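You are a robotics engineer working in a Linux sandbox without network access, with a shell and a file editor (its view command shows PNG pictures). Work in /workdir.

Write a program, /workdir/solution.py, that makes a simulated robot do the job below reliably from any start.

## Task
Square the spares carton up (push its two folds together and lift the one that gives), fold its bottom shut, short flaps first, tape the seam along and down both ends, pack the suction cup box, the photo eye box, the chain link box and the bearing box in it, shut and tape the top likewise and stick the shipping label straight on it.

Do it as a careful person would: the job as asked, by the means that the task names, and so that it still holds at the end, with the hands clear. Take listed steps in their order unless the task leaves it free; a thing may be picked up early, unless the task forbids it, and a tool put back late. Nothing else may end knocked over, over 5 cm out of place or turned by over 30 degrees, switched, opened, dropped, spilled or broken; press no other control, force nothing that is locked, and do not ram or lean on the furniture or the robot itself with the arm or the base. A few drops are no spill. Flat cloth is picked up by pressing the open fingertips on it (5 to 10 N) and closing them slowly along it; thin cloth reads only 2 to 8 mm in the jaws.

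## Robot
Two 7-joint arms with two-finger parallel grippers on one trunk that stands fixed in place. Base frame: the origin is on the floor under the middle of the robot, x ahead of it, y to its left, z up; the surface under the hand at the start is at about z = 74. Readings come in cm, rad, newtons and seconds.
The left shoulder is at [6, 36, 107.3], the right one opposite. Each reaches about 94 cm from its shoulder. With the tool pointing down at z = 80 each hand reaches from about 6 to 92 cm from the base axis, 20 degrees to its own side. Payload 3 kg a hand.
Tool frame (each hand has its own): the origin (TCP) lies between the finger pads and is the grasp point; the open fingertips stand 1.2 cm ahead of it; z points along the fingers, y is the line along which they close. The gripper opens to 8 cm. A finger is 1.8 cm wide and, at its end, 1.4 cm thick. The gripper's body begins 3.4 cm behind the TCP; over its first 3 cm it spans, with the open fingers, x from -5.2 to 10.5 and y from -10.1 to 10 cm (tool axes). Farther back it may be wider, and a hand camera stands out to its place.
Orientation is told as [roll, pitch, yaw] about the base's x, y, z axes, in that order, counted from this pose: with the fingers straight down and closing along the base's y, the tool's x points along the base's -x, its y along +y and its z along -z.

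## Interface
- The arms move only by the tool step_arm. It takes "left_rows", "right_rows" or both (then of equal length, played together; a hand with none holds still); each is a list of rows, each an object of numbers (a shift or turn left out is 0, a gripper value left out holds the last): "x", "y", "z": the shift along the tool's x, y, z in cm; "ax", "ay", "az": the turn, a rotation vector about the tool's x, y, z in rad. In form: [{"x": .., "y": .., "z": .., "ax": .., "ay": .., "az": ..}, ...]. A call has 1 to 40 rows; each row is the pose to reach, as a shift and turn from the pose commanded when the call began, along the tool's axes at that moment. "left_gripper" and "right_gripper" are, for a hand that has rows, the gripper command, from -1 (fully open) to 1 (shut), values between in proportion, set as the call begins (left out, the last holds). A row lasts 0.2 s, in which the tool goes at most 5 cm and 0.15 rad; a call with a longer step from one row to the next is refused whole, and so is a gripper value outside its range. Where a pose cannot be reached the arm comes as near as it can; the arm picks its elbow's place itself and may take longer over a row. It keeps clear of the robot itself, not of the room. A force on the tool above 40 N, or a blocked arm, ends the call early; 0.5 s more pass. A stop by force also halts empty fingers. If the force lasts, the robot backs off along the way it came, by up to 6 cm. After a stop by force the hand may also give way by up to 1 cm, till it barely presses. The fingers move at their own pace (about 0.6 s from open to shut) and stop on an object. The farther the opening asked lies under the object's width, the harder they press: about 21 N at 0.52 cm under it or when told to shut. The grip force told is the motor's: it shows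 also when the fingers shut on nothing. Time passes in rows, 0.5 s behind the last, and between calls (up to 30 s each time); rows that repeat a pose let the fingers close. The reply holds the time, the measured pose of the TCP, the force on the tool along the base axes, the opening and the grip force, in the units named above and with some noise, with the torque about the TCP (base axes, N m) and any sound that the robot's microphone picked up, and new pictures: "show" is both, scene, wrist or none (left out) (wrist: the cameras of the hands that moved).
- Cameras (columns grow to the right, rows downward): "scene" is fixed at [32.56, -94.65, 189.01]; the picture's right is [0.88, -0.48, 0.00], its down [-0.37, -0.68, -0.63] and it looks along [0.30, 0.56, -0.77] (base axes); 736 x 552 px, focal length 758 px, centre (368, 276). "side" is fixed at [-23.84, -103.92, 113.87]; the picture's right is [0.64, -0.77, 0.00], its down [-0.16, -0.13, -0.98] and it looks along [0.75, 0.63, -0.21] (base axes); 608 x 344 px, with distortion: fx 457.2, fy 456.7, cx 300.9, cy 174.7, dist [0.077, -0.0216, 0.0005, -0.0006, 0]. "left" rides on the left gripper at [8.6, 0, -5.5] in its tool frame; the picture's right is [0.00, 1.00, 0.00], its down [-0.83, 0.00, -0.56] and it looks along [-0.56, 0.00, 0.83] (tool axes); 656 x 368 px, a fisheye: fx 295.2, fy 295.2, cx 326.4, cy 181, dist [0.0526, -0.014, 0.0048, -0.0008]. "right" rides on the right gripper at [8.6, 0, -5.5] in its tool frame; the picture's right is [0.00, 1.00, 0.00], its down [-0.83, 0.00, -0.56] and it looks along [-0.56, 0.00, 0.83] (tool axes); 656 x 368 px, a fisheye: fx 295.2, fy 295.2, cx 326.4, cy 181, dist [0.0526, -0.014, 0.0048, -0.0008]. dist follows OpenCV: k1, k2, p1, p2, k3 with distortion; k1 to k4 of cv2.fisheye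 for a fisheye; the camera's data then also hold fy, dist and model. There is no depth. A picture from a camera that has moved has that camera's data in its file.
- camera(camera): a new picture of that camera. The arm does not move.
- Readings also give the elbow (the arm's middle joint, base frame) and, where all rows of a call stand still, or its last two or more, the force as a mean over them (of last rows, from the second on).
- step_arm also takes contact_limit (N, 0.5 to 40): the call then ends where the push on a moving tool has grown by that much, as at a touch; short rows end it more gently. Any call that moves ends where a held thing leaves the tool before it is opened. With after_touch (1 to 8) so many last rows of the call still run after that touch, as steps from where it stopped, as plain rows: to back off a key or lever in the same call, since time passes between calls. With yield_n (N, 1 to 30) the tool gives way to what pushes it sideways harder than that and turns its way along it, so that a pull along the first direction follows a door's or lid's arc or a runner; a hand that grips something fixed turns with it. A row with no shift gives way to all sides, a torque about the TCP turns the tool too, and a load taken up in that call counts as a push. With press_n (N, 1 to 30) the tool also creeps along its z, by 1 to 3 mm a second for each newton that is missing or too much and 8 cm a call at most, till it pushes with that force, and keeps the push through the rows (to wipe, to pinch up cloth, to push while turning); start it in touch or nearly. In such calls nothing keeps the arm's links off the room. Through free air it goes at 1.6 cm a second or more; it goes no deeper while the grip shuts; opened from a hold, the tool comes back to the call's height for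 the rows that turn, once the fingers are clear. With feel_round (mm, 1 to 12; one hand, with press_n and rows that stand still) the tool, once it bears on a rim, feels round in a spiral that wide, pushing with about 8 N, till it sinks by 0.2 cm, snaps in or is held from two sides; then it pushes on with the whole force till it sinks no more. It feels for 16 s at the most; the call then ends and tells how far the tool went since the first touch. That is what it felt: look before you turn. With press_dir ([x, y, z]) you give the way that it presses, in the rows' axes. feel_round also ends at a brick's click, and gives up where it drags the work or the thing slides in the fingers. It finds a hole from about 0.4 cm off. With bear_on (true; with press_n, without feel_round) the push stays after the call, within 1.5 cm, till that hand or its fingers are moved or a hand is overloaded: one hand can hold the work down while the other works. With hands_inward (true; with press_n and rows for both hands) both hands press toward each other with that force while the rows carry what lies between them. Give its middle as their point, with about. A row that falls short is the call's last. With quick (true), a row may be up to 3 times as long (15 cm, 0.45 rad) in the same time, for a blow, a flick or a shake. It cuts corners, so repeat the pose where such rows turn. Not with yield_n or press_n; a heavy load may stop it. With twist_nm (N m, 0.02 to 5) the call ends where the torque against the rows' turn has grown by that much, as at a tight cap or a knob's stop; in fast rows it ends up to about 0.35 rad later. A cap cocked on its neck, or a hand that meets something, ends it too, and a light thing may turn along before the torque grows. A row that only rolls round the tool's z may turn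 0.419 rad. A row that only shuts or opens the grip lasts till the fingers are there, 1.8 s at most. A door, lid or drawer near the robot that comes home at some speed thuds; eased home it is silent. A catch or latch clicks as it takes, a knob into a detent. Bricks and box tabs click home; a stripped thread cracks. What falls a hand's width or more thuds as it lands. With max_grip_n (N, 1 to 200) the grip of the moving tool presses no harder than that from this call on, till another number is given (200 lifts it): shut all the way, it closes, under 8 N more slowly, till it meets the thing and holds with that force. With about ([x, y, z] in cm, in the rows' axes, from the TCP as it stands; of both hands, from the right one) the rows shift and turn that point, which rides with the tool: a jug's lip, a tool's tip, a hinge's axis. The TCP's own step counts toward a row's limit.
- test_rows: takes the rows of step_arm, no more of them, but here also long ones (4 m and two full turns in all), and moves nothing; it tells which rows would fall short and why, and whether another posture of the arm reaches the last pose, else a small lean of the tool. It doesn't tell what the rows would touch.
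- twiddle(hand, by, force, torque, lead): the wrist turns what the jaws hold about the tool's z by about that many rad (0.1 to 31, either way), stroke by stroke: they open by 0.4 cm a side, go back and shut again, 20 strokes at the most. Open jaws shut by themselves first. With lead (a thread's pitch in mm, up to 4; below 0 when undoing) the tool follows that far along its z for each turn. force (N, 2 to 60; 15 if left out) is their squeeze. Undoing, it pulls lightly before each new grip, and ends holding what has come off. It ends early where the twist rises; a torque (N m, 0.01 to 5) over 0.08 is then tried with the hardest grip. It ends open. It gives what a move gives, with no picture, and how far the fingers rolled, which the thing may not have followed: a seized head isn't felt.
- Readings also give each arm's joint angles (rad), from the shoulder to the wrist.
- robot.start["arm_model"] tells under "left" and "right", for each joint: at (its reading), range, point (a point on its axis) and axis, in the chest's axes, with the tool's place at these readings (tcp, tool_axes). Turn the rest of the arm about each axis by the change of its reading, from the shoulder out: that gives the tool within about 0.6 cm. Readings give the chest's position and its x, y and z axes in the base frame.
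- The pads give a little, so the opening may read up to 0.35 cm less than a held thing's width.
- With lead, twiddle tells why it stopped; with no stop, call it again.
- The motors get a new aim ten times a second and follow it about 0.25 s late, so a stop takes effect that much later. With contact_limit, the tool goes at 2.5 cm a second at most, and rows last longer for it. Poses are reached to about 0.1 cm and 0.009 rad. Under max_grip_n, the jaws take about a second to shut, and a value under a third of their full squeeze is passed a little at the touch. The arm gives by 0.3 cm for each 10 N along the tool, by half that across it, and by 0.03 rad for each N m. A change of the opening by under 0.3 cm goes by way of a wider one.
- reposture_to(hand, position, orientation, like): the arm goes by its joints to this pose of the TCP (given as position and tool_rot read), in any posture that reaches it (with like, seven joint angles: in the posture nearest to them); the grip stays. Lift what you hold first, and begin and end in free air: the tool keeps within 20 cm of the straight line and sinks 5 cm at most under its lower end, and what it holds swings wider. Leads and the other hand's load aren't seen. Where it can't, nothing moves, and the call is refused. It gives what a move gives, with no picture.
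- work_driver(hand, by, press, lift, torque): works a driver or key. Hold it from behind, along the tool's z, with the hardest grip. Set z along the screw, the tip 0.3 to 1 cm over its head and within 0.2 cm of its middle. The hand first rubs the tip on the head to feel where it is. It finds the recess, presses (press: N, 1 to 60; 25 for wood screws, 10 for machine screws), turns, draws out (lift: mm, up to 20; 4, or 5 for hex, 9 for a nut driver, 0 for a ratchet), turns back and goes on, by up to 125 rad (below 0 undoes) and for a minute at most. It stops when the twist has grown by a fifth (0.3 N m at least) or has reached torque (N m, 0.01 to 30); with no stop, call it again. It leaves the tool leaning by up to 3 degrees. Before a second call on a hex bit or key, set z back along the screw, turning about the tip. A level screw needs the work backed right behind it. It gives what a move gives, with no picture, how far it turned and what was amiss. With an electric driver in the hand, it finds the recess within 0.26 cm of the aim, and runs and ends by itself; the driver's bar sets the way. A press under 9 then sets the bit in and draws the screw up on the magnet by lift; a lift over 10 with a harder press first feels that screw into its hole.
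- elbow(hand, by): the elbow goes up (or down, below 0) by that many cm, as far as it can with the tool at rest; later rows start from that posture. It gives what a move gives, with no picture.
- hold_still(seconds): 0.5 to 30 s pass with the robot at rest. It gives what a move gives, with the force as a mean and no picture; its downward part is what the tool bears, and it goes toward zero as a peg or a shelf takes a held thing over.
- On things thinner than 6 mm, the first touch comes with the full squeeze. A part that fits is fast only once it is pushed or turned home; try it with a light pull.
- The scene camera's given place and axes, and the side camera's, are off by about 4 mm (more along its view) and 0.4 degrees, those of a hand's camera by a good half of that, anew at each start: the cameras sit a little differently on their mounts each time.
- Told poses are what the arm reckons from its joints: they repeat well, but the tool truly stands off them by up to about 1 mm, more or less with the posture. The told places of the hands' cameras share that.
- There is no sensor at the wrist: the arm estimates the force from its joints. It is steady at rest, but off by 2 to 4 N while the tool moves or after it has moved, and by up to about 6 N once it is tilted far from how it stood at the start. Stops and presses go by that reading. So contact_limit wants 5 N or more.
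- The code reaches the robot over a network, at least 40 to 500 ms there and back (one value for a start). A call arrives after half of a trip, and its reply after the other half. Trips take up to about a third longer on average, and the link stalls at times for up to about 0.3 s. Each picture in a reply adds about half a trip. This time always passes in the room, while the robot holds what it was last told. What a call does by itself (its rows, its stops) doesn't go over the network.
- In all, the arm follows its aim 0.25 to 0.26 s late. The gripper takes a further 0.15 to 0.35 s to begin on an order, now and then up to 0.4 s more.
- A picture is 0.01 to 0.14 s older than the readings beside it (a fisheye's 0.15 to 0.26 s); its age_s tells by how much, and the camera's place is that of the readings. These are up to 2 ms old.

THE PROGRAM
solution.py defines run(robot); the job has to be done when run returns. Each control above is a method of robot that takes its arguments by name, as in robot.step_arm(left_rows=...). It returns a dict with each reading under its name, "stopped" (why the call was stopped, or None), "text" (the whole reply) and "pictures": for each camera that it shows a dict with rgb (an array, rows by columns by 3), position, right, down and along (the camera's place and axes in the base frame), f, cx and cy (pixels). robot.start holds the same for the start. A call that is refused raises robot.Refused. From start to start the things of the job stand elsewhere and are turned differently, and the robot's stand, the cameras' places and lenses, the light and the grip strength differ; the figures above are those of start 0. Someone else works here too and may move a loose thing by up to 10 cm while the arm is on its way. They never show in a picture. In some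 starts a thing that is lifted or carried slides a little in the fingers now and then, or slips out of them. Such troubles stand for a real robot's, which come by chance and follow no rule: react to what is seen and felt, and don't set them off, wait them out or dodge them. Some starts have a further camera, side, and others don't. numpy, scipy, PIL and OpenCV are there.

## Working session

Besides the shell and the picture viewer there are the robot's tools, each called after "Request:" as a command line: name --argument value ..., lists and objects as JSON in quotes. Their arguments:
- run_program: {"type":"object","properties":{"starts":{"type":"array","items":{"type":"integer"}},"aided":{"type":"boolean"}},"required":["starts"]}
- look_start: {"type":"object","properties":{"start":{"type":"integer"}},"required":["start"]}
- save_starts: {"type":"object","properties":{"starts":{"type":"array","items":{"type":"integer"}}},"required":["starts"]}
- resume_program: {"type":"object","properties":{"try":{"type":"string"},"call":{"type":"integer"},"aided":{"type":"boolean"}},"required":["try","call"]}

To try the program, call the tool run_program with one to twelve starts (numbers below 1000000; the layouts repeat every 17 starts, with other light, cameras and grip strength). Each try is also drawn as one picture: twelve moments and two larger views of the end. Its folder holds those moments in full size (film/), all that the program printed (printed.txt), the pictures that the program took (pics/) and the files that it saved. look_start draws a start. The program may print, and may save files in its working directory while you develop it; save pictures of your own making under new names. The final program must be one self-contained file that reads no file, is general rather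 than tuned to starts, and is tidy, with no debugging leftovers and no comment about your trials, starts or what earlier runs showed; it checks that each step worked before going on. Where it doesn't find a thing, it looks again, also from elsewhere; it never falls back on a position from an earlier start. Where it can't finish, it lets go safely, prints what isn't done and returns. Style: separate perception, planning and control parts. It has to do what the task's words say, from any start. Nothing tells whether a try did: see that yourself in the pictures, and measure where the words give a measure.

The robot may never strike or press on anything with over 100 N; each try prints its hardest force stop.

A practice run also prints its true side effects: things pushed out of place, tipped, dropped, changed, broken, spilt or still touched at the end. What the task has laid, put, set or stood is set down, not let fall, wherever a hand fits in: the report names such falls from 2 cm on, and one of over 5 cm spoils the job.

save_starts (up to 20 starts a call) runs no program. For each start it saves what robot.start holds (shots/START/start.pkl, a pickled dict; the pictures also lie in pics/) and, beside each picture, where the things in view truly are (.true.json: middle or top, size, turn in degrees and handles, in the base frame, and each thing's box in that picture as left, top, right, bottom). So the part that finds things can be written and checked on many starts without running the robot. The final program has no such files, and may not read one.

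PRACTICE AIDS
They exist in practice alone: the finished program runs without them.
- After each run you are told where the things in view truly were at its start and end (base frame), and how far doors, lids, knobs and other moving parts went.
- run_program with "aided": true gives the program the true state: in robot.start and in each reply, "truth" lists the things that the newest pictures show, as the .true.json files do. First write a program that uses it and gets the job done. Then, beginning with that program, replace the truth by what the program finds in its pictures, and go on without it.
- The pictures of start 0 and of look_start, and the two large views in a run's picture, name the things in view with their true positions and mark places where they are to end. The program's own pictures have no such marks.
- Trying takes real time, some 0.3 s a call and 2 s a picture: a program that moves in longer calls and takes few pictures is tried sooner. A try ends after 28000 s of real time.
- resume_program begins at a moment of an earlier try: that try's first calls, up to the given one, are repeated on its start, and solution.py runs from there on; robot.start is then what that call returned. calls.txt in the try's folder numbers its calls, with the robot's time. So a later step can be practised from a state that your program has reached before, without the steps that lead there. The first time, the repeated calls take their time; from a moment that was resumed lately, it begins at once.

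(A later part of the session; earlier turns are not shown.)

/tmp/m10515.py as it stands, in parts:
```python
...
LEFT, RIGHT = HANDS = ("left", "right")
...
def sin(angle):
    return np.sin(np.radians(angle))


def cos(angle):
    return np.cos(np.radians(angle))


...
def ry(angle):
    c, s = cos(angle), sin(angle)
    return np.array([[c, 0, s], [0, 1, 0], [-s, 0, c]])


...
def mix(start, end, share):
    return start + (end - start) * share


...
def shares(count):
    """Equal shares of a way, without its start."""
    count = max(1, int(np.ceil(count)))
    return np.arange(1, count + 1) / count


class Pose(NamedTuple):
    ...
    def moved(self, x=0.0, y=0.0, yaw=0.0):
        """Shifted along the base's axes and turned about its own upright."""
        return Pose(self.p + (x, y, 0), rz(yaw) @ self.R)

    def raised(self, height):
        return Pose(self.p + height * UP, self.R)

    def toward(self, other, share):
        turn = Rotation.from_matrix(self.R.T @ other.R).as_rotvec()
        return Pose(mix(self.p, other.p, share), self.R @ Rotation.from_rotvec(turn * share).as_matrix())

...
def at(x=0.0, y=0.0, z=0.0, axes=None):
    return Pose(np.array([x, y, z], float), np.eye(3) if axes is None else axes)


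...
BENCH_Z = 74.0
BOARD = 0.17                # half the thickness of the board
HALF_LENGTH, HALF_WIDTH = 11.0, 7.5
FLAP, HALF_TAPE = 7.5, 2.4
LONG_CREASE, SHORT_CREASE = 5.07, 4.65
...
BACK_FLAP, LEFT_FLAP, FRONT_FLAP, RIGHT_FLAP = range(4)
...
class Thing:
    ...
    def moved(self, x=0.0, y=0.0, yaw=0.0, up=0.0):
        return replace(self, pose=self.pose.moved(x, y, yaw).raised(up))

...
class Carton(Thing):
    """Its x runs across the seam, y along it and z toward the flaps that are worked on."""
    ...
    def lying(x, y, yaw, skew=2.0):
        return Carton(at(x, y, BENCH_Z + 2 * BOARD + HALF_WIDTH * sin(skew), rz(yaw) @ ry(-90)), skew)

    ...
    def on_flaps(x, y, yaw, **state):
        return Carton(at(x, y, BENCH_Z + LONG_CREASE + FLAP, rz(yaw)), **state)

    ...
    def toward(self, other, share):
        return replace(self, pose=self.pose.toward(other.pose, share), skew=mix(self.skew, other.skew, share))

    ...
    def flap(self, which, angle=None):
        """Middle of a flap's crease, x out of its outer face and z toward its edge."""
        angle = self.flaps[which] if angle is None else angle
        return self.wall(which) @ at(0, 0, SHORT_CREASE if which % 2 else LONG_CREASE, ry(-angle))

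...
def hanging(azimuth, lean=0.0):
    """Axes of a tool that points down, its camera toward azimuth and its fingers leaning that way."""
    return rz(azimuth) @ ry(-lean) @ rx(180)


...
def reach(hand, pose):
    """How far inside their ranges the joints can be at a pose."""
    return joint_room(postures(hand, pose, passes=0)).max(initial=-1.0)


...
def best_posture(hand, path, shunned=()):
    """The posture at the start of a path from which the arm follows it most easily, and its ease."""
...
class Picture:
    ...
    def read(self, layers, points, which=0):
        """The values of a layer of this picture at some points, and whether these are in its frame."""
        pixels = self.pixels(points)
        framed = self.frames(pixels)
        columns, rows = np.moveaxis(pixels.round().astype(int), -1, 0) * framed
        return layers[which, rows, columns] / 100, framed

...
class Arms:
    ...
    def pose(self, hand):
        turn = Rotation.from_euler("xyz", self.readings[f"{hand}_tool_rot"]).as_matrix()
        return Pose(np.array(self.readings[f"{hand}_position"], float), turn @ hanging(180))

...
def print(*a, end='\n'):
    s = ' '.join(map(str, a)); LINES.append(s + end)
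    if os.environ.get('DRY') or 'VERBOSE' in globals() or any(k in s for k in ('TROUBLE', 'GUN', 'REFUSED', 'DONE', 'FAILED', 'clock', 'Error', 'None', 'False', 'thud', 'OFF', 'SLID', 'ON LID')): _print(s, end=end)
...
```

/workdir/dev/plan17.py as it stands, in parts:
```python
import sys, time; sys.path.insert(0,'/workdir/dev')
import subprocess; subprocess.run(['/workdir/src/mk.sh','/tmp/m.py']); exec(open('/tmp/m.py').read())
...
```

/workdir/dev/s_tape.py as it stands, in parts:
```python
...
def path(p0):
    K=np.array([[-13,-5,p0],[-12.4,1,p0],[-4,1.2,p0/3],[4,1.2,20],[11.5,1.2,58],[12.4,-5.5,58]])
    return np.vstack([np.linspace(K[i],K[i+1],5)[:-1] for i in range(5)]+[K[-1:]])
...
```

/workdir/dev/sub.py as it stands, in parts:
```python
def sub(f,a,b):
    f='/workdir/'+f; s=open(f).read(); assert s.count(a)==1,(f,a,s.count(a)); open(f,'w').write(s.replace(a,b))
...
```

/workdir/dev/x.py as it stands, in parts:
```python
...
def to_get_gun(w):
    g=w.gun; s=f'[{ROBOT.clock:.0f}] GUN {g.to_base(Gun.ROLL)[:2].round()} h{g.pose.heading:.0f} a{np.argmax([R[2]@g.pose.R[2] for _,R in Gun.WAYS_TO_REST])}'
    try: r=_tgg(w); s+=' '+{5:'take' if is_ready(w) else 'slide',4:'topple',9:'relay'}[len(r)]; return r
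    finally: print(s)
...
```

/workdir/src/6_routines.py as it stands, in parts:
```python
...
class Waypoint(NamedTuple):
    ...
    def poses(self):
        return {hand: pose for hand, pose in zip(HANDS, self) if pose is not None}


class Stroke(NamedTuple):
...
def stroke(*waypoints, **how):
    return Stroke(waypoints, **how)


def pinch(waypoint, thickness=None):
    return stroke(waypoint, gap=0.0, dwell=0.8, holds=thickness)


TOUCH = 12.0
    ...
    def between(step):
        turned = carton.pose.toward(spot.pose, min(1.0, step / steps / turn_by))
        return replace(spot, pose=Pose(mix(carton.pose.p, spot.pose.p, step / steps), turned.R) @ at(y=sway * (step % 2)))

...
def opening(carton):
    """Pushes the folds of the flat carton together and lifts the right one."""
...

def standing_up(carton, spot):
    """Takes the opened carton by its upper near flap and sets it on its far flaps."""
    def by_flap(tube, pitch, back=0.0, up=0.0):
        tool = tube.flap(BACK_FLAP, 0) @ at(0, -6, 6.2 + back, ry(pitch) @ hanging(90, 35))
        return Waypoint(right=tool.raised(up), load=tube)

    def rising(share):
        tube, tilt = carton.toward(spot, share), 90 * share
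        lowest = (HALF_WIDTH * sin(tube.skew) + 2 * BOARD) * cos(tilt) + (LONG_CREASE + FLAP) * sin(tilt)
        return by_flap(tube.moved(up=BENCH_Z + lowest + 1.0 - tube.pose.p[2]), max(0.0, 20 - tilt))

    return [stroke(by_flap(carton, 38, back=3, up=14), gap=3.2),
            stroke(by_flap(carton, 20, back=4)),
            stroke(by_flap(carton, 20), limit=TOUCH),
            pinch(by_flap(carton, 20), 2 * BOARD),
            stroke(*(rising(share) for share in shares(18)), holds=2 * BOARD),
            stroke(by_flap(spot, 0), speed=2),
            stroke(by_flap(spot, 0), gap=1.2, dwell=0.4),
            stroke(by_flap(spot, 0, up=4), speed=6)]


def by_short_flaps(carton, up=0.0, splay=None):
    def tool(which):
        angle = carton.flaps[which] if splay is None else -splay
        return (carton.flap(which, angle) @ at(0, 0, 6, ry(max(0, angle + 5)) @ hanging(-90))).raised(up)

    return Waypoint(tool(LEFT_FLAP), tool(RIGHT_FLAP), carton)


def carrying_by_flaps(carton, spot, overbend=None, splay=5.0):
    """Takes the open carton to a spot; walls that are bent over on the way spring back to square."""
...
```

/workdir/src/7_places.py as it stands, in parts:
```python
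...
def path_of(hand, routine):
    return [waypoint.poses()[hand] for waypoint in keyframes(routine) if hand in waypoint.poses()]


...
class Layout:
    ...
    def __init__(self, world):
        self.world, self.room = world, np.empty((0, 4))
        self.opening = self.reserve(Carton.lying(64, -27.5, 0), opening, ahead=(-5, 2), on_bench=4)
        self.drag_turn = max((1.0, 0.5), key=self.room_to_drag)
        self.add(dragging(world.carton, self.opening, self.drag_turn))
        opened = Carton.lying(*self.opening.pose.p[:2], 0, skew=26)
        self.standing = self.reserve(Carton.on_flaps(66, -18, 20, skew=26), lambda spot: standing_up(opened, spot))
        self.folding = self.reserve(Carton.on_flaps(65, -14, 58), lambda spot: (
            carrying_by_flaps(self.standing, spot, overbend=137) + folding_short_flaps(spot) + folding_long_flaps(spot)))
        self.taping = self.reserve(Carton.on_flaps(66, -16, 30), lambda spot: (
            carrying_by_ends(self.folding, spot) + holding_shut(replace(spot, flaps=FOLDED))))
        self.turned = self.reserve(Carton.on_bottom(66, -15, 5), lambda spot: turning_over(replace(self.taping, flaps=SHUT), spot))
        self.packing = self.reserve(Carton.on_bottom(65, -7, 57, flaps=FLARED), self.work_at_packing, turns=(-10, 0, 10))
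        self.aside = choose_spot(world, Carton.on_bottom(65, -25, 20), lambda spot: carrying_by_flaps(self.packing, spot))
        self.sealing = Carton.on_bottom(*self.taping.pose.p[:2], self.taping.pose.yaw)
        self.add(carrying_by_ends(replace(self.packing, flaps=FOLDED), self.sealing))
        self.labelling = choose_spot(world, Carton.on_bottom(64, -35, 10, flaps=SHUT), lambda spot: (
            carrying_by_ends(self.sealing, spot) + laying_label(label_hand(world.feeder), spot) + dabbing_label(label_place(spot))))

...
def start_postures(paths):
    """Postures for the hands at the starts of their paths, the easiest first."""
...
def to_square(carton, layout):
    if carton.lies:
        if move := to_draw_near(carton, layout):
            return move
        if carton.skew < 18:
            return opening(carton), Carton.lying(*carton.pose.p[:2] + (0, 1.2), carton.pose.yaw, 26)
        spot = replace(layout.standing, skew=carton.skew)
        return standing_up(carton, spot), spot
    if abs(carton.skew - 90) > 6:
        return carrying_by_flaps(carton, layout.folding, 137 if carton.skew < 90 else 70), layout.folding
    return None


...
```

```bash
cd /workdir; cp -r src /tmp/src_ctx11_start; cat > /tmp/e1.py <<'E'
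import sys; sys.path.insert(0,'/workdir/dev')
from sub import *
f='/workdir/src/6_routines.py'
between(f,'def standing_up(carton, spot):','def by_short_flaps(','''def standing_up(carton, spot):
    """Takes the opened carton by its back flap and sets it on its far flaps."""
    def by_flap(tube, tilt, back=0.0, up=0.0):
        tool = tube.flap(BACK_FLAP, 0) @ at(0, -6, 6.2 + back, ry(max(0, 20 - tilt)) @ hanging(90, 35))
        return Waypoint(right=tool.raised(up), load=tube)

    def rising(share):
        tube, tilt = carton.toward(spot, share), mix(first, 90, share)
        lowest = (HALF_WIDTH * sin(tube.skew) + 2 * BOARD) * cos(tilt) + (LONG_CREASE + FLAP) * sin(tilt)
        return by_flap(tube.moved(up=BENCH_Z + lowest + 1.0 - tube.pose.p[2]), tilt)

    first = 0 if carton.lies else 90
    return [stroke(by_flap(carton, first - 18, back=3, up=14), gap=3.2),
            stroke(by_flap(carton, first, back=4)),
            stroke(by_flap(carton, first), limit=TOUCH),
            pinch(by_flap(carton, first), 2 * BOARD),
            stroke(*(rising(share) for share in shares(18)), holds=2 * BOARD),
            stroke(by_flap(spot, 90), speed=2),
            stroke(by_flap(spot, 90), gap=1.2, dwell=0.4),
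            stroke(by_flap(spot, 90, up=4), speed=6)]


''')
f='/workdir/src/7_places.py'
sub(f,'Carton.on_flaps(66, -18, 20, skew=26)','Carton.on_flaps(67.5, -18, 30, skew=26)')
sub(f,'''            return opening(carton), Carton.lying(*carton.pose.p[:2] + (0, 1.2), carton.pose.yaw, 26)
        spot = replace''','''            return opening(carton), Carton.lying(*carton.pose.p[:2] + (0, 1.2), carton.pose.yaw, 26)
    if carton.lies or min(reach(hand, pose) for hand, pose in by_short_flaps(carton, 11).poses().items()) < 0.15:
        spot = replace''')
E
cat dev/sub.py; python3 /tmp/e1.py; grep -n -A16 "^def to_square" src/7_places.py; grep -n -B2 -A3 "^def by_short_flaps" src/6_routines.py
cat > /tmp/a1.py <<'E'
exec(open('/workdir/dev/plan17.py').read().split("if __name__")[0])
np.set_printoptions(precision=2,suppress=True)
fold=Carton.on_flaps(65,-14,58)
for x,y,yaw in ((67.5,-18,30),(69,-17.5,22),(71.5,-17,12),(72,-17,8),(73,-17,4),(70.2,-17,2),(73,-17,-2)):
    c=Carton.on_flaps(x,y,yaw,skew=26); r=carrying_by_flaps(c,fold,137)
    P={h:path_of(h,r) for h in HANDS}
    s=standing_up(c,Carton.on_flaps(67.5,-18,30,skew=26))
    print(yaw,[round(reach(h,p),2) for h,p in by_short_flaps(c,11).poses().items()],[round(best_posture(h,P[h])[1],2) for h in HANDS],len(list(start_postures(P))), best_posture(RIGHT,path_of(RIGHT,s))[1])
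s=standing_up(Carton.lying(64,-26,0,26),Carton.on_flaps(67.5,-18,30,skew=26)); print(best_posture(RIGHT,path_of(RIGHT,s)))
s=standing_up(Carton.lying(64,-26,0,26),Carton.on_flaps(66,-18,20,skew=26)); print(best_posture(RIGHT,path_of(RIGHT,s)))
E
OMP_NUM_THREADS=1 python3 /tmp/a1.py
```

```text
def sub(f,a,b):
    f='/workdir/'+f; s=open(f).read(); assert s.count(a)==1,(f,a,s.count(a)); open(f,'w').write(s.replace(a,b))
def between(f,a,b,new):
    f='/workdir/'+f; s=open(f).read(); i=s.index(a); j=s.index(b,i) if b else len(s); open(f,'w').write(s[:i]+new+s[j:])
356:def to_square(carton, layout):
357-    if carton.lies:
358-        if move := to_draw_near(carton, layout):
359-            return move
360-        if carton.skew < 18:
361-            return opening(carton), Carton.lying(*carton.pose.p[:2] + (0, 1.2), carton.pose.yaw, 26)
362-        spot = replace(layout.standing, skew=carton.skew)
363-        return standing_up(carton, spot), spot
364-    if abs(carton.skew - 90) > 6:
365-        return carrying_by_flaps(carton, layout.folding, 137 if carton.skew < 90 else 70), layout.folding
366-    return None
367-
368-
369-def to_shut(carton, folding, taping):
370-    back, left, front, right = carton.flaps
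371-    if min(back, front) < 25:
372-        if max(carton.flaps) < 25 and not is_at(carton, folding):
124-
125-
126:def by_short_flaps(carton, up=0.0, splay=None):
127-    def tool(which):
128-        angle = carton.flaps[which] if splay is None else -splay
129-        return (carton.flap(which, angle) @ at(0, 0, 6, ry(max(0, angle + 5)) @ hanging(-90))).raised(up)
30 [np.float64(0.79), np.float64(1.11)] [np.float64(0.56), np.float64(0.57)] 3 -inf
22 [np.float64(0.63), np.float64(1.12)] [np.float64(0.5), np.float64(0.57)] 3 -inf
12 [np.float64(0.26), np.float64(1.1)] [np.float64(0.2), np.float64(0.58)] 3 -inf
8 [np.float64(-1.0), np.float64(1.11)] [-inf, np.float64(0.58)] 0 -inf
4 [np.float64(-1.0), np.float64(1.1)] [-inf, np.float64(0.57)] 0 -inf
2 [np.float64(-1.0), np.float64(1.2)] [-inf, np.float64(0.58)] 0 -inf
-2 [np.float64(-1.0), np.float64(1.14)] [-inf, np.float64(0.57)] 0 -inf
(array([-0.26, -0.15, -0.02,  2.74,  1.74,  0.83, -0.5 ]), np.float64(0.2921007659120195))
(array([-0.26, -0.15, -0.02,  2.74,  1.74,  0.83, -0.5 ]), np.float64(0.2921007659120195))Traceback (most recent call last):
  File "/tmp/e1.py", line 4, in <module>
    between(f,'def standing_up(carton, spot):','def by_short_flaps(','''def standing_up(carton, spot):
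    ~~~~~~~^^^^^^^^^^^^^^^^^^^^^^^^^^^^^^^^^^^^^^^^^^^^^^^^^^^^^^^^^^^^^^^^^^^^^^^^^^^^^^^^^^^^^^^^^^^
        """Takes the opened carton by its back flap and sets it on its far flaps."""
        ^^^^^^^^^^^^^^^^^^^^^^^^^^^^^^^^^^^^^^^^^^^^^^^^^^^^^^^^^^^^^^^^^^^^^^^^^^^^
    ...<19 lines>...
    
    
    ''')
    ^^^^
  File "/workdir/dev/sub.py", line 4, in between
    f='/workdir/'+f; s=open(f).read(); i=s.index(a); j=s.index(b,i) if b else len(s); open(f,'w').write(s[:i]+new+s[j:])
                       ~~~~^^^
FileNotFoundError: [Errno 2] No such file or directory: '/workdir//workdir/src/6_routines.py'
```

```bash
cd /workdir; sed -i "s#f='/workdir/src#f='src#" /tmp/e1.py; python3 /tmp/e1.py; grep -n -A14 "^def to_square" src/7_places.py; OMP_NUM_THREADS=1 python3 /tmp/a1.py; cat dev/dry.py | head -80; cat dev/dryall.sh
```

```text
356:def to_square(carton, layout):
357-    if carton.lies:
358-        if move := to_draw_near(carton, layout):
359-            return move
360-        if carton.skew < 18:
361-            return opening(carton), Carton.lying(*carton.pose.p[:2] + (0, 1.2), carton.pose.yaw, 26)
362-    if carton.lies or min(reach(hand, pose) for hand, pose in by_short_flaps(carton, 11).poses().items()) < 0.15:
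363-        spot = replace(layout.standing, skew=carton.skew)
364-        return standing_up(carton, spot), spot
365-    if abs(carton.skew - 90) > 6:
366-        return carrying_by_flaps(carton, layout.folding, 137 if carton.skew < 90 else 70), layout.folding
367-    return None
368-
369-
370-def to_shut(carton, folding, taping):
30 [np.float64(0.79), np.float64(1.11)] [np.float64(0.56), np.float64(0.57)] 3 -inf
22 [np.float64(0.63), np.float64(1.12)] [np.float64(0.5), np.float64(0.57)] 3 0.10082341389599103
12 [np.float64(0.26), np.float64(1.1)] [np.float64(0.2), np.float64(0.58)] 3 0.426226417121759
8 [np.float64(-1.0), np.float64(1.11)] [-inf, np.float64(0.58)] 0 0.4727356859169669
4 [np.float64(-1.0), np.float64(1.1)] [-inf, np.float64(0.57)] 0 0.46847961971851065
2 [np.float64(-1.0), np.float64(1.2)] [-inf, np.float64(0.58)] 0 0.46847961971851065
-2 [np.float64(-1.0), np.float64(1.14)] [-inf, np.float64(0.57)] 0 0.4727356859169669
(array([-0.26, -0.15, -0.02,  2.74,  1.74,  0.83, -0.5 ]), np.float64(0.2921007659120195))
(array([-0.26, -0.15, -0.02,  2.74,  1.74,  0.83, -0.5 ]), np.float64(0.2921007659120195))
"""dry run of the whole job on an ideal world with a kinematic robot"""
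import sys, os; os.environ['DRY']='1'; ARGS=sys.argv[1:]; __name__='x'
exec(open('/workdir/dev/plan17.py').read())
import fake
exec(open('/workdir/dev/log.py').read())
class R:
    class Refused(Exception): pass
    def __init__(s):
        s.q={LEFT:np.array([.18,.25,.1,1.75,-.03,1.15,.29]),RIGHT:np.array([-.03,-.06,.01,2.39,0,.81,-.02])}; s.t=0; s.gap={h:8. for h in HANDS}
        s.cmd={h:forward(h,s.q[h])[0] for h in HANDS}; s.start=s.reply()
    def reply(s):
        r=dict(clock=s.t,stopped=None)
        for h in HANDS: r.update({h+'_position':s.cmd[h].p,h+'_tool_rot':Rotation.from_matrix(s.cmd[h].R@hanging(180)).as_euler('xyz'),h+'_force':[0,0,0],h+'_finger_gap':s.gap[h],h+'_joint angles':s.q[h]})
        return r
    def hold_still(s,seconds): s.t+=seconds; return s.reply()
    def camera(s,camera): return dict(pictures={camera:dict(rgb=np.zeros((2,2,3)),right=[1,0,0],down=[0,1,0],along=[0,0,1],position=[0,0,0],f=1,fy=1,cx=0,cy=0,dist=[0]*4)})
    def reposture_to(s,hand,position,orientation,like):
        s.cmd[hand]=Pose(np.array(position),Rotation.from_euler('xyz',orientation).as_matrix()@hanging(180)); s.q[hand]=np.array(like); s.t+=2; return s.reply()
    def elbow(s,hand,by):
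        o=postures(hand,s.cmd[hand],300); s.q[hand]=o[norm(o-[-1.18,1.3,1.67,2.14,-1.87,.81,-2.51]).argmin()]; return s.reply()
    def step_arm(s,**kw):
        hs=[h for h in HANDS if h+'_rows' in kw]; c0=dict(s.cmd); m=[9,'']; err=0; dq=0; ap=99; cl=99; last=dict(c0)
        for h in hs:
            if h+'_gripper' in kw: s.gap[h]=max((1-kw[h+'_gripper'])*4,HOLDS[0] or 0)
        w=JOB.world
        for i in range(len(kw[hs[0]+'_rows'])):
            s.t+=.2
            for h in hs:
                r=kw[h+'_rows'][i]; P=c0[h]@at(r['x'],r['y'],r['z'],Rotation.from_rotvec([r['ax'],r['ay'],r['az']]).as_matrix()); M=MIRROR[h]
                assert P.distance(last[h])<5 and P.angle(last[h])<8.5; last[h]=P
                q,e=fake.ik(s.q[h],M@P.p,M@P.R@M); dq=max(dq,np.abs(q-s.q[h]).max()); s.q[h]=q; s.cmd[h]=P; err=max(err,e*30)
                room=np.minimum(q-JOINT_MIN,JOINT_MAX-q)
                if room.min()<m[0]: m=[room.min(),f'{h[0]}q{room.argmin()+1}']
            if i%3==0 or i==len(kw[hs[0]+'_rows'])-1:
                B={h:arm_balls(h,s.q[h],hand_balls(s.gap[h])) for h in HANDS}; ap=min(ap,distance_between(*B.values()))
                if w: cl=min(cl,clearance(np.vstack([forward(h,s.q[h])[1] for h in HANDS]),w.obstacles(without=[w.carton] if STEP<5 else [])))
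        if 'press_n' in kw:
            for h in hs: s.cmd[h]=GOAL[0].poses()[h]
        s.t+=.7
        if m[0]<.15 or err>.1 or dq>.5 or ap<-.6 or cl<-.4: print(f'    !! {ROUTINE[0]} m{m[0]:.2f}({m[1]}) err{err:.1f} dq{dq:.2f} apart{ap:.1f} links{cl:.1f}')
        return s.reply()
HOLDS=[None]; GOAL=[None]; ROUTINE=['']; NAMES={}
_stroke=stroke
def stroke(*a,**k):
    s=_stroke(*a,**k); f=sys._getframe(1); NAMES[id(s)]=f'{f.f_code.co_name}:{f.f_lineno}'; return s
_play=Arms.play
def play(self,step):
    HOLDS[0]=step.holds; GOAL[0]=step.waypoints[-1]; ROUTINE[0]=NAMES.get(id(step)); a=dict(self.aims); _play(self,step)
    l=step.waypoints[-1].load
    if isinstance(l,Box): TRUE.boxes[[s for s in SPARES if sorted(s.size)==sorted(l.size)][0]]=l
    if ROUTINE[0].startswith('sliding') and step.press is not None:
        (h,p),=step.waypoints[-1].poses().items(); s=min(SPARES,key=lambda s:TRUE.boxes[s].pose.distance(a[h])); TRUE.boxes[s]=replace(TRUE.boxes[s],pose=TRUE.boxes[s].pose.moved(*(p.p-a[h].p)[:2]))
Arms.play=play
def feel(self,waypoints,*a): self.play(stroke(*waypoints[:9])); return 8
Arms.feel=feel
def calibrated(p,w): return {h:at() for h in HANDS},w
def find_world(p): return replace(TRUE,boxes=dict(TRUE.boxes))
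def find_carton(p,w,g): return g[0]
def track_carton(p,c,a): return c
def find_box(p,w,s): b=TRUE.boxes[s]; return replace(b,pose=at(*b.pose.p[:2],74+b.size[2]/2,b.pose.R))
def find_gun(p,w): return TRUE.gun
def find_feeder(p,w):
    h=label_hand(w.feeder); c=clearance(np.vstack([placed(hand_balls(2),x) for x in path_of(h,taking_label(h,w.feeder))]),w.carton.blocks())
    if c<5: print('label clearance',round(c,1),h,brief(w.carton))
    return TRUE.feeder
def find_label(p,place): return Label(place)
def find_held(p,t,tool): return t
def is_taped(p,c): return True
def find_packed(p,c,s): b=TRUE.boxes[s]; return replace(b,pose=c.pose.inverse()@b.pose@at(z=-(1.2 if s in (SUCTION_CUPS,CHAIN_LINKS) else .2)))
_go=Job.go
def go(self,paths,postures=None):
    for h,p in paths.items():
        q,e=best_posture(h,p)
        if e<0.0 and postures is None: print('    ?? ease',h,round(e,2),sys._getframe(2).f_code.co_name,brief(self.world.carton),' '.join(f'{reach(h,x):.1f}' for x in p)); 
        if q is None and postures is None: print(' '.join(f'{a.distance(b):.0f}/{a.angle(b):.0f}' for a,b in zip(p,p[1:]))); raise SystemError
    return _go(self,paths,postures)
Job.go=go
def logged(n): pass
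def print(*a,**k):
    if not (isinstance(a[0],str) and a[0][0].isdigit() and a[0].endswith(']')): _print(*a,**k,flush=True)
cd /workdir; F='^  File\|^    [a-z_^~]\|Traceback\|roll.*rq7\|feel.*rq7\|setting_box.*links-\?0.[012]\|\^\^\|^$'
(python3 dev/dry.py 0 1 2 3 4 5 6 7 8 2>&1 | grep -v "$F" | cut -c1-300 > /tmp/a.txt) & python3 dev/dry.py 9 10 11 12 13 14 15 16 2>&1 | grep -v "$F" | cut -c1-300 >/tmp/b.txt; wait; cat /tmp/a.txt /tmp/b.txt | tr '\n' '~' | sed 's/~DONE clock \([0-9]*\)[^~]*/ ok \1/g' | tr '~' '\n'
```

```bash
cd /workdir; grep -n "67.5, -18, 30" src/7_places.py; export OMP_NUM_THREADS=1; (timeout 500 python3 dev/dry.py 7 3 2>&1 | cut -c1-200 | tail -12 > /tmp/a.txt) & timeout 500 python3 dev/dry.py 10 13 2>&1 | cut -c1-200 | tail -12; wait; cat /tmp/a.txt; sed -i 's/GUN {g.to_base(Gun.ROLL)/GUN {g.pose.to_base(Gun.ROLL)/' dev/x.py dev/x_drop.py; python3 dev/mkx.py; tail -3 solution.py
```

```text
58:        self.standing = self.reserve(Carton.on_flaps(67.5, -18, 30, skew=26), lambda spot: standing_up(opened, spot))
== start 10
    !! roll:2453 m0.06(rq7) err0.0 dq0.02 apart31.4 links11.9
    !! feel:54 m0.06(rq7) err0.0 dq0.01 apart29.5 links11.9
    !! roll:2453 m0.08(rq7) err0.0 dq0.01 apart29.6 links11.9
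    !! roll:2453 m0.12(rq7) err0.0 dq0.14 apart9.7 links11.9
DONE clock 1238 calls 787 pics 108 real 57 cpu 57
== start 13
    !! roll:2453 m0.06(rq7) err0.0 dq0.02 apart31.4 links11.9
    !! feel:54 m0.06(rq7) err0.0 dq0.01 apart29.5 links11.9
    !! roll:2453 m0.08(rq7) err0.0 dq0.01 apart29.6 links11.9
    !! roll:2453 m0.12(rq7) err0.0 dq0.14 apart9.7 links11.9
DONE clock 1180 calls 744 pics 104 real 57 cpu 113
label clearance 3.5 left C(63.0,-35.0,10) k90 f90,90,90,90
label clearance 3.5 left C(63.0,-35.0,10) k90 f90,90,90,90
DONE clock 1278 calls 816 pics 112 real 59 cpu 59
== start 3
    !! folding_long_flaps:1251 m0.58(rq4) err0.0 dq0.11 apart-2.3 links7.1
    !! folding_long_flaps:1258 m0.90(rq4) err0.0 dq0.00 apart-2.3 links7.1
    !! folding_long_flaps:1259 m0.83(rq4) err0.0 dq0.06 apart-1.5 links8.4
    !! roll:2453 m0.06(rq7) err0.0 dq0.02 apart31.4 links11.9
    !! feel:54 m0.06(rq7) err0.0 dq0.01 apart29.5 links11.9
    !! roll:2453 m0.08(rq7) err0.0 dq0.01 apart29.6 links11.9
    !! roll:2453 m0.12(rq7) err0.0 dq0.14 apart9.7 links11.9
DONE clock 1198 calls 762 pics 106 real 57 cpu 115
        if not os.environ.get('DRY'): open('lines.txt', 'w').write(''.join(LINES)); pickle.dump(marks, open('marks.pkl', 'wb')); pickle.dump(LOG, open('log.pkl', 'wb'))

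STOP = 99
```

Request:
run_program --starts '[36,37,39,41,42,43,44,45,46,47,48,49]' --aided true

```text
start 36: the simulator could not run this start; take another

start 37: the simulator could not run this start; take another

start 39: the simulator could not run this start; take another

start 41: the simulator could not run this start; take another

start 42: the simulator could not run this start; take another

start 43: the program ran to its end; ended at 1772 s after 786 calls; force stops 0; side effects: none; picture: runs/055_start43/film.png
truly, at the start (base frame, cm): spares carton middle [67.6, -17.3, 74.2], turned -64.0 degrees; suction cup box middle [68.4, 23.1, 75.8], turned 84.0 degrees; spares carton inside top [63.6, -19.3, 81.8], turned -64.0 degrees; photo eye box middle [61.5, 21.6, 75.5], turned 85.0 degrees; chain link box middle [71.0, 8.3, 75.3], turned 150.0 degrees; bearing box middle [77.5, 23.3, 75.7], turned 38.0 degrees; shipping label middle [89.0, 14.4, 81.5], turned -87.0 degrees; spares carton left bottom flap middle [58.4, -17.9, 74.8], turned to 0.0 degrees (shut 90.0, open 0.0); spares carton front bottom flap middle [59.6, -21.2, 74.2], turned to 0.0 degrees (shut 90.0, open 0.0); spares carton left wall middle [66.1, -14.1, 74.8], turned to 2.0 degrees (shut 90.0, open 0.0); spares carton back bottom flap middle [66.2, -34.7, 75.1], turned to 0.0 degrees (shut 90.0, open 0.0); spares carton back wall middle [74.2, -30.8, 75.1], turned to 178.0 degrees (shut 90.0, open 0.0); spares carton right bottom flap middle [68.1, -37.6, 74.4], turned to -0.0 degrees (shut 90.0, open 0.0); spares carton left top flap middle [73.7, -10.4, 74.8], turned to 0.0 degrees (shut 90.0, open 0.0); spares carton front top flap middle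 [75.6, -13.4, 74.2], turned to 0.0 degrees (shut 90.0, open 0.0); spares carton right wall middle [75.8, -33.9, 74.4], turned to 2.0 degrees (shut 90.0, open 0.0)
truly, at the end (base frame, cm): spares carton middle [70.9, -33.6, 79.2], turned -80.0 degrees; suction cup box middle [66.4, -34.4, 76.2], turned -170.0 degrees; spares carton inside top [63.3, -34.9, 74.8], turned -80.0 degrees; photo eye box middle [66.2, -34.4, 79.5], turned -171.0 degrees; chain link box middle [58.4, -35.8, 75.6], turned -80.0 degrees; bearing box middle [58.5, -35.9, 78.6], turned 99.0 degrees; shipping label middle [66.7, -33.9, 84.5], turned -170.0 degrees; spares carton right top flap middle [64.5, -42.2, 83.9], turned to 89.9 degrees (shut 90.0, open 0.0); spares carton back top flap middle [59.5, -35.6, 84.3], turned to 90.1 degrees (shut 90.0, open 0.0); spares carton right wall middle [65.2, -46.0, 79.2], turned to 89.8 degrees (shut 90.0, open 0.0); spares carton front top flap middle [67.1, -34.3, 84.3], turned to 90.2 degrees (shut 90.0, open 0.0); spares carton back wall middle [55.7, -36.3, 79.2], turned to 90.2 degrees (shut 90.0, open 0.0); spares carton left top flap middle [62.0, -27.7, 83.9], turned to 89.9 degrees (shut 90.0, open 0.0); spares carton right bottom flap middle [64.6, -42.2, 74.5], turned to 89.7 degrees (shut 90.0, open 0.0); spares carton back bottom flap middle [59.5, -35.6, 74.2], turned to 90.0 degrees (shut 90.0, open 0.0); spares carton front bottom flap middle [67.1, -34.3, 74.2], turned to 90.0 degrees (shut 90.0, open 0.0)
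truly, parts that move: spares carton left bottom flap turns from 90 (shut) to 0 (open) degrees: 0 at the start, -6 to 120.4 on the way, 89.7 at the end; spares carton front bottom flap turns from 90 (shut) to 0 (open) degrees: 0 at the start, -1.3 to 90.3 on the way, 90 at the end; spares carton left wall turns from 90 (shut) to 0 (open) degrees: 2 at the start, 2 to 135 on the way, 89.8 at the end; spares carton back bottom flap turns from 90 (shut) to 0 (open) degrees: 0 at the start, -9.9 to 90.3 on the way, 90 at the end; spares carton back wall turns from 90 (shut) to 0 (open) degrees: 178 at the start, 45 to 178 on the way, 90.2 at the end; spares carton right bottom flap turns from 90 (shut) to 0 (open) degrees: -0 at the start, -4 to 123.6 on the way, 89.7 at the end; spares carton left top flap turns from 90 (shut) to 0 (open) degrees: 0 at the start, -4.9 to 118.6 on the way, 89.9 at the end; spares carton front top flap turns from 90 (shut) to 0 (open) degrees: 0 at the start, -1.2 to 90.3 on the way, 90.2 at the end
  [696] REFUSED right [-0.68,0.52,1.06,1.94,1.22,-0.02,-1.85]>[-0.51,0.39,0.71,1.87,2.16,-0.42,-1.5] [ 76. -22. 105.]>[ 68. -38. 101.] apart 50/50/55 sink 0
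  [1410] REFUSED right [-0.02,0.53,-0.07,1.9,1.52,-0.06,-1.4]>[-0.6,0.6,0.56,2.05,1.03,-0.29,-1.5] [ 73. -52.  92.]>[ 71. -51.  89.] apart 16/16/19 sink 1
  [1730] find_label L(67.1,-33.7,84.5,99) e0.4/1 ON LID (0.8,-0.5,0.0,-1)
  [1767] find_label L(67.1,-33.7,84.5,99) e0.4/1 ON LID (0.7,-0.5,0.0,-1)
DONE clock 1772 calls 786 pics 102 real 2685 cpu 309

start 44: the program did not end by itself; ended at 495 s after 274 calls; force stops 0; side effects: none; picture: runs/055_start44/film.png
truly, at the start (base frame, cm): spares carton middle [69.0, -26.5, 74.2], turned -84.0 degrees; suction cup box middle [70.6, -3.1, 75.8], turned -108.0 degrees; spares carton inside top [64.6, -27.0, 81.8], turned -84.0 degrees; photo eye box middle [73.4, 20.1, 75.5], turned -110.0 degrees; chain link box middle [91.0, -12.3, 75.3], turned 51.0 degrees; bearing box middle [58.4, -9.2, 75.7], turned -30.0 degrees; shipping label middle [89.5, 3.2, 81.5], turned -117.0 degrees; spares carton left bottom flap middle [60.2, -23.9, 74.8], turned to 0.0 degrees (shut 90.0, open 0.0); spares carton front bottom flap middle [60.2, -27.4, 74.2], turned to 0.0 degrees (shut 90.0, open 0.0); spares carton back bottom flap middle [61.8, -42.3, 75.1], turned to 0.0 degrees (shut 90.0, open 0.0); spares carton left wall middle [68.7, -23.0, 74.8], turned to 2.0 degrees (shut 90.0, open 0.0); spares carton right bottom flap middle [62.5, -45.8, 74.4], turned to -0.0 degrees (shut 90.0, open 0.0); spares carton back wall middle [70.6, -41.4, 75.1], turned to 178.0 degrees (shut 90.0, open 0.0); spares carton right wall middle [71.0, -44.9, 74.4], turned to 2.0 degrees (shut 90.0, open 0.0); spares carton left top flap middle [77.1, -22.1, 74.8], turned to 0.0 degrees (shut 90.0, open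 0.0); spares carton front top flap middle [77.9, -25.5, 74.2], turned to 0.0 degrees (shut 90.0, open 0.0)
truly, at the end (base frame, cm): spares carton middle [61.3, -20.4, 86.6], turned -32.0 degrees; suction cup box middle [79.0, 31.1, 75.8], turned -90.0 degrees; spares carton inside top [65.4, -13.9, 91.1], turned -32.0 degrees; photo eye box middle [73.4, 20.1, 75.5], turned -110.0 degrees; chain link box middle [60.9, 31.0, 75.3], turned 0.0 degrees; bearing box middle [71.6, 31.0, 75.7], turned 0.0 degrees; shipping label middle [89.5, 3.2, 81.5], turned -117.0 degrees; spares carton front bottom flap middle [61.2, -20.4, 95.5], turned to -1.1 degrees (shut 90.0, open 0.0); spares carton back bottom flap middle [69.2, -7.1, 95.5], turned to -1.1 degrees (shut 90.0, open 0.0); spares carton right bottom flap middle [71.6, -18.0, 92.8], turned to 67.4 degrees (shut 90.0, open 0.0); spares carton left bottom flap middle [58.8, -9.6, 92.9], turned to 66.3 degrees (shut 90.0, open 0.0); spares carton back wall middle [69.2, -7.2, 86.6], turned to 88.5 degrees (shut 90.0, open 0.0); spares carton left wall middle [55.8, -7.8, 86.6], turned to 91.5 degrees (shut 90.0, open 0.0); spares carton right wall middle [74.7, -19.7, 86.6], turned to 91.5 degrees (shut 90.0, open 0.0); spares carton front top flap middle [61.3, -20.3, 77.8], turned to 0.8 degrees (shut 90.0, open 0.0); spares carton back top flap middle [69.1, -7.2, 77.8], turned to 1.1 degrees (shut 90.0, open 0.0)
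truly, parts that move: spares carton left bottom flap turns from 90 (shut) to 0 (open) degrees: 0 at the start, -4.5 to 122.4 on the way, 66.3 at the end; spares carton front bottom flap turns from 90 (shut) to 0 (open) degrees: 0 at the start, -1.1 to 0.1 on the way, -1.1 at the end; spares carton back bottom flap turns from 90 (shut) to 0 (open) degrees: 0 at the start, -9.6 to 0 on the way, -1.1 at the end; spares carton left wall turns from 90 (shut) to 0 (open) degrees: 2 at the start, 2 to 135 on the way, 91.5 at the end; spares carton right bottom flap turns from 90 (shut) to 0 (open) degrees: -0 at the start, -5.6 to 124.5 on the way, 67.4 at the end; spares carton back wall turns from 90 (shut) to 0 (open) degrees: 178 at the start, 45 to 178 on the way, 88.5 at the end; spares carton right wall turns from 90 (shut) to 0 (open) degrees: 2 at the start, 2 to 135 on the way, 91.5 at the end; spares carton left top flap turns from 90 (shut) to 0 (open) degrees: 0 at the start, -1.4 to 0 on the way, -1.3 at the end
  [233] TROUBLE s1 the left hand does not hold what it should < shift:2302 take:2291 taking_box:1422 [78.  9. 76.] [ 54. -56. 110.]

start 45: the program ran to its end; ended at 2304 s after 1057 calls; force stops 0; side effects: none; picture: runs/055_start45/film.png
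truly, at the start (base frame, cm): spares carton middle [65.8, -13.3, 74.2], turned -81.0 degrees; suction cup box middle [63.2, 10.0, 75.8], turned 8.0 degrees; spares carton inside top [61.4, -14.0, 81.8], turned -81.0 degrees; photo eye box middle [76.2, 8.7, 75.5], turned 68.0 degrees; chain link box middle [61.4, 20.9, 75.3], turned 42.0 degrees; bearing box middle [90.1, -10.8, 75.7], turned 54.0 degrees; shipping label middle [88.7, 12.9, 81.5], turned -115.0 degrees; spares carton back wall middle [68.1, -28.1, 75.1], turned to 178.0 degrees (shut 90.0, open 0.0); spares carton back bottom flap middle [59.4, -29.5, 75.1], turned to 0.0 degrees (shut 90.0, open 0.0); spares carton right bottom flap middle [60.3, -32.9, 74.4], turned to -0.0 degrees (shut 90.0, open 0.0); spares carton right wall middle [68.7, -31.5, 74.4], turned to 2.0 degrees (shut 90.0, open 0.0); spares carton front bottom flap middle [57.0, -14.6, 74.2], turned to 0.0 degrees (shut 90.0, open 0.0); spares carton back top flap middle [76.9, -26.7, 75.1], turned to 0.0 degrees (shut 90.0, open 0.0); spares carton left bottom flap middle [56.9, -11.1, 74.8], turned to 0.0 degrees (shut 90.0, open 0.0); spares carton left wall middle [65.2, -9.8, 74.8], turned to 2.0 degrees (shut 90.0, open 0.0); spares carton right top flap middle [77.1, -30.2, 74.4], turned to -0.0 degrees (shut 90.0, open 0.0)
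truly, at the end (base frame, cm): spares carton middle [70.7, -33.7, 79.2], turned -80.0 degrees; suction cup box middle [66.0, -34.5, 76.2], turned 11.0 degrees; spares carton inside top [63.1, -35.0, 74.8], turned -80.0 degrees; photo eye box middle [65.7, -34.5, 79.4], turned -170.0 degrees; chain link box middle [58.1, -35.8, 75.6], turned 100.0 degrees; bearing box middle [58.3, -35.8, 78.6], turned -170.0 degrees; shipping label middle [66.4, -33.9, 84.5], turned -170.0 degrees; spares carton right top flap middle [64.4, -42.3, 83.9], turned to 89.9 degrees (shut 90.0, open 0.0); spares carton back top flap middle [59.3, -35.7, 84.3], turned to 90.2 degrees (shut 90.0, open 0.0); spares carton right wall middle [65.0, -46.0, 79.2], turned to 89.9 degrees (shut 90.0, open 0.0); spares carton front top flap middle [66.9, -34.3, 84.3], turned to 90.2 degrees (shut 90.0, open 0.0); spares carton back wall middle [55.5, -36.3, 79.2], turned to 90.1 degrees (shut 90.0, open 0.0); spares carton left top flap middle [61.8, -27.7, 83.9], turned to 89.9 degrees (shut 90.0, open 0.0); spares carton back bottom flap middle [59.3, -35.7, 74.2], turned to 90.0 degrees (shut 90.0, open 0.0); spares carton front bottom flap middle [66.9, -34.3, 74.2], turned to 90.0 degrees (shut 90.0, open 0.0); spares carton left wall middle [61.2, -24.0, 79.2], turned to 89.9 degrees (shut 90.0, open 0.0)
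truly, parts that move: spares carton back wall turns from 90 (shut) to 0 (open) degrees: 178 at the start, 45 to 178 on the way, 90.1 at the end; spares carton back bottom flap turns from 90 (shut) to 0 (open) degrees: 0 at the start, -9.7 to 90.3 on the way, 90 at the end; spares carton right bottom flap turns from 90 (shut) to 0 (open) degrees: -0 at the start, -4.8 to 123.7 on the way, 89.7 at the end; spares carton right wall turns from 90 (shut) to 0 (open) degrees: 2 at the start, 2 to 135 on the way, 89.9 at the end; spares carton front bottom flap turns from 90 (shut) to 0 (open) degrees: 0 at the start, -1.2 to 90.3 on the way, 90 at the end; spares carton back top flap turns from 90 (shut) to 0 (open) degrees: 0 at the start, -137.5 to 90.3 on the way, 90.2 at the end; spares carton left bottom flap turns from 90 (shut) to 0 (open) degrees: 0 at the start, -5 to 122.1 on the way, 89.7 at the end; spares carton left wall turns from 90 (shut) to 0 (open) degrees: 2 at the start, 2 to 135 on the way, 89.9 at the end
  [126] TROUBLE s1 stopped in row 12 (left hand): the held thing left the tool < shift:2303 set_down:2313 setting_box:1434 [74. 19. 82.] [ 69. -22. 113.]
  [844] heard thud
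  [844] TROUBLE s4 stopped (right hand): the held thing left the tool < return_gun:2411 go_to_start:2127 go:2115  [ 48.  42. 114.] [ 73. -59.  92.]
  [866] find_gun None  6s
  [1580] TROUBLE s9 stopped in row 7 (left hand): the held thing left the tool < pack:2342 put_in:2360 setting_box:1434 [65. 31. 93.] [ 67. -30. 105.]
  [1596] find_packed be None 
  [1905] TROUBLE s11 stopped (right hand): the held thing left the tool < tape:2377 use_gun:2426 go:2115  [ 54.  -8. 110.] [ 73. -50.  84.]
  [1941] is_taped False [0.   0.95 0.  ]
  [2268] find_label L(66.5,-33.8,84.5,100) e0.1/0 ON LID (0.4,-0.0,0.0,0)
  [2300] find_label L(66.5,-33.8,84.5,100) e0.1/0 ON LID (0.7,-0.0,0.0,0)
DONE clock 2304 calls 1057 pics 138 real 3151 cpu 421

start 46: the program ran to its end; ended at 1903 s after 867 calls; force stops 1, the hardest at 45 N; side effects: none; picture: runs/055_start46/film.png
truly, at the start (base frame, cm): spares carton middle [69.3, -21.0, 74.2], turned -80.0 degrees; suction cup box middle [65.7, -3.1, 75.8], turned -90.0 degrees; spares carton inside top [64.9, -21.7, 81.8], turned -80.0 degrees; photo eye box middle [78.6, 3.0, 75.5], turned -105.0 degrees; chain link box middle [69.3, 21.4, 75.3], turned 32.0 degrees; bearing box middle [69.9, 12.5, 75.7], turned -33.0 degrees; shipping label middle [88.7, 11.7, 81.5], turned -107.0 degrees; spares carton back bottom flap middle [63.1, -37.2, 75.1], turned to 0.0 degrees (shut 90.0, open 0.0); spares carton right bottom flap middle [64.0, -40.6, 74.4], turned to -0.0 degrees (shut 90.0, open 0.0); spares carton front bottom flap middle [60.6, -22.5, 74.2], turned to 0.0 degrees (shut 90.0, open 0.0); spares carton back wall middle [71.8, -35.8, 75.1], turned to 178.0 degrees (shut 90.0, open 0.0);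 spares carton left bottom flap middle [60.4, -18.9, 74.8], turned to 0.0 degrees (shut 90.0, open 0.0); spares carton right wall middle [72.4, -39.3, 74.4], turned to 2.0 degrees (shut 90.0, open 0.0); spares carton left wall middle [68.8, -17.5, 74.8], turned to 2.0 degrees (shut 90.0, open 0.0); spares carton back top flap middle [80.6, -34.3, 75.1], turned to 0.0 degrees (shut 90.0, open 0.0); spares carton right top flap middle [80.8, -37.8, 74.4], turned to -0.0 degrees (shut 90.0, open 0.0)
truly, at the end (base frame, cm): suction cup box middle [69.2, -30.0, 76.2], turned -169.0 degrees; spares carton inside top [66.1, -30.6, 74.8], turned -79.0 degrees; photo eye box middle [69.0, -30.1, 79.5], turned -169.0 degrees; chain link box middle [61.1, -31.6, 75.6], turned 101.0 degrees; bearing box middle [61.3, -31.6, 78.6], turned -80.0 degrees; shipping label middle [69.1, -29.7, 84.5], turned -169.0 degrees; spares carton right top flap middle [67.5, -37.9, 83.9], turned to 89.9 degrees (shut 90.0, open 0.0); spares carton back top flap middle [62.3, -31.4, 84.3], turned to 90.2 degrees (shut 90.0, open 0.0); spares carton right wall middle [68.2, -41.6, 79.2], turned to 89.8 degrees (shut 90.0, open 0.0); spares carton back wall middle [58.5, -32.1, 79.2], turned to 90.2 degrees (shut 90.0, open 0.0); spares carton front top flap middle [69.9, -29.9, 84.3], turned to 90.2 degrees (shut 90.0, open 0.0); spares carton right bottom flap middle [67.5, -37.9, 74.5], turned to 89.7 degrees (shut 90.0, open 0.0); spares carton left top flap middle [64.6, -23.4, 83.9], turned to 89.9 degrees (shut 90.0, open 0.0); spares carton back bottom flap middle [62.3, -31.4, 74.2], turned to 90.0 degrees (shut 90.0, open 0.0)
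truly, parts that move: spares carton back bottom flap turns from 90 (shut) to 0 (open) degrees: 0 at the start, -9.1 to 90.3 on the way, 90 at the end; spares carton right bottom flap turns from 90 (shut) to 0 (open) degrees: -0 at the start, -5.1 to 123.2 on the way, 89.7 at the end; spares carton front bottom flap turns from 90 (shut) to 0 (open) degrees: 0 at the start, -1.5 to 90.3 on the way, 90 at the end; spares carton back wall turns from 90 (shut) to 0 (open) degrees: 178 at the start, 45 to 178 on the way, 90.2 at the end; spares carton left bottom flap turns from 90 (shut) to 0 (open) degrees: 0 at the start, -4.5 to 121.4 on the way, 89.7 at the end; spares carton right wall turns from 90 (shut) to 0 (open) degrees: 2 at the start, 2 to 135 on the way, 89.8 at the end; spares carton left wall turns from 90 (shut) to 0 (open) degrees: 2 at the start, 2 to 135 on the way, 89.8 at the end; spares carton back top flap turns from 90 (shut) to 0 (open) degrees: 0 at the start, -137.1 to 90.3 on the way, 90.2 at the end
  [102] find_box ph None 
  [258] TROUBLE s2 stopped in row 14 (right hand): the force on the tool passed its limit at 45 N (the readings are from after th < work:2254 opening:1090 [64. -6. 75.] [ 64. -43.  87.]
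  [267] heard thud
  [852] find_gun None  5s
  [1695] find_gun None  7s
  [1866] find_label L(69.1,-29.9,84.5,101) e0.2/0 ON LID (0.4,0.2,0.0,-0)
  [1900] find_label L(69.1,-29.9,84.5,101) e0.2/0 ON LID (0.5,0.2,0.0,0)
DONE clock 1903 calls 867 pics 120 real 2813 cpu 349

start 47: the program ran to its end; ended at 1915 s after 822 calls; force stops 0; side effects: none; picture: runs/055_start47/film.png
truly, at the start (base frame, cm): spares carton middle [75.5, -31.9, 74.2], turned -86.0 degrees; suction cup box middle [75.0, -8.4, 75.8], turned 171.0 degrees; spares carton inside top [71.0, -32.2, 81.8], turned -86.0 degrees; photo eye box middle [72.3, 12.6, 75.5], turned -175.0 degrees; chain link box middle [65.0, 3.4, 75.3], turned 175.0 degrees; bearing box middle [65.3, -7.4, 75.7], turned 134.0 degrees; shipping label middle [87.2, 1.8, 81.5], turned -77.0 degrees; spares carton front bottom flap middle [66.6, -32.5, 74.2], turned to 0.0 degrees (shut 90.0, open 0.0); spares carton left bottom flap middle [66.8, -29.0, 74.8], turned to 0.0 degrees (shut 90.0, open 0.0); label feeder middle [89.8, 2.4, 77.7], turned -77.0 degrees; spares carton back bottom flap middle [67.6, -47.5, 75.1], turned to 0.0 degrees (shut 90.0, open 0.0); spares carton right bottom flap middle [68.2, -50.9, 74.4], turned to -0.0 degrees (shut 90.0, open 0.0); spares carton left wall middle [75.2, -28.4, 74.8], turned to 2.0 degrees (shut 90.0, open 0.0)
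truly, at the end (base frame, cm): spares carton middle [70.8, -33.7, 79.2], turned -80.0 degrees; suction cup box middle [66.3, -34.5, 76.2], turned -170.0 degrees; spares carton inside top [63.2, -35.0, 74.8], turned -80.0 degrees; photo eye box middle [65.9, -34.6, 79.5], turned -171.0 degrees; chain link box middle [58.2, -35.8, 75.6], turned -80.0 degrees; bearing box middle [58.4, -35.8, 78.6], turned -170.0 degrees; shipping label middle [66.5, -34.2, 84.5], turned -170.0 degrees; spares carton right top flap middle [64.5, -42.3, 83.9], turned to 89.9 degrees (shut 90.0, open 0.0); spares carton back top flap middle [59.4, -35.7, 84.3], turned to 90.1 degrees (shut 90.0, open 0.0); spares carton right wall middle [65.1, -46.0, 79.2], turned to 89.9 degrees (shut 90.0, open 0.0); spares carton front top flap middle [67.0, -34.3, 84.3], turned to 90.2 degrees (shut 90.0, open 0.0); spares carton back wall middle [55.6, -36.4, 79.2], turned to 90.1 degrees (shut 90.0, open 0.0); spares carton left top flap middle [61.9, -27.8, 83.9], turned to 89.9 degrees (shut 90.0, open 0.0); spares carton right bottom flap middle [64.5, -42.3, 74.5], turned to 89.7 degrees (shut 90.0, open 0.0); spares carton back bottom flap middle [59.4, -35.7, 74.2], turned to 90.0 degrees (shut 90.0, open 0.0); spares carton front bottom flap middle [67.0, -34.3, 74.2], turned to 90.0 degrees (shut 90.0, open 0.0)
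truly, parts that move: spares carton front bottom flap turns from 90 (shut) to 0 (open) degrees: 0 at the start, -1.5 to 90.3 on the way, 90 at the end; spares carton left bottom flap turns from 90 (shut) to 0 (open) degrees: 0 at the start, -5.7 to 123.6 on the way, 89.7 at the end; spares carton back bottom flap turns from 90 (shut) to 0 (open) degrees: 0 at the start, -9.6 to 90.4 on the way, 90 at the end; spares carton right bottom flap turns from 90 (shut) to 0 (open) degrees: -0 at the start, -4.5 to 121.7 on the way, 89.7 at the end; spares carton left wall turns from 90 (shut) to 0 (open) degrees: 2 at the start, 2 to 135 on the way, 89.9 at the end; spares carton back wall turns from 90 (shut) to 0 (open) degrees: 178 at the start, 45 to 178 on the way, 90.1 at the end; spares carton right wall turns from 90 (shut) to 0 (open) degrees: 2 at the start, 2 to 135 on the way, 89.9 at the end; spares carton back top flap turns from 90 (shut) to 0 (open) degrees: 0 at the start, -136.8 to 90.3 on the way, 90.1 at the end
  [817] find_gun None 
  [1873] find_label L(66.6,-34.4,84.5,100) e0.2/0 ON LID (0.4,0.0,0.0,0)
  [1910] find_label L(66.6,-34.4,84.5,100) e0.3/0 ON LID (0.3,0.0,0.0,-0)
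DONE clock 1915 calls 822 pics 108 real 2790 cpu 321

start 48: the simulator could not run this start; take another

start 49: the simulator could not run this start; take another
```

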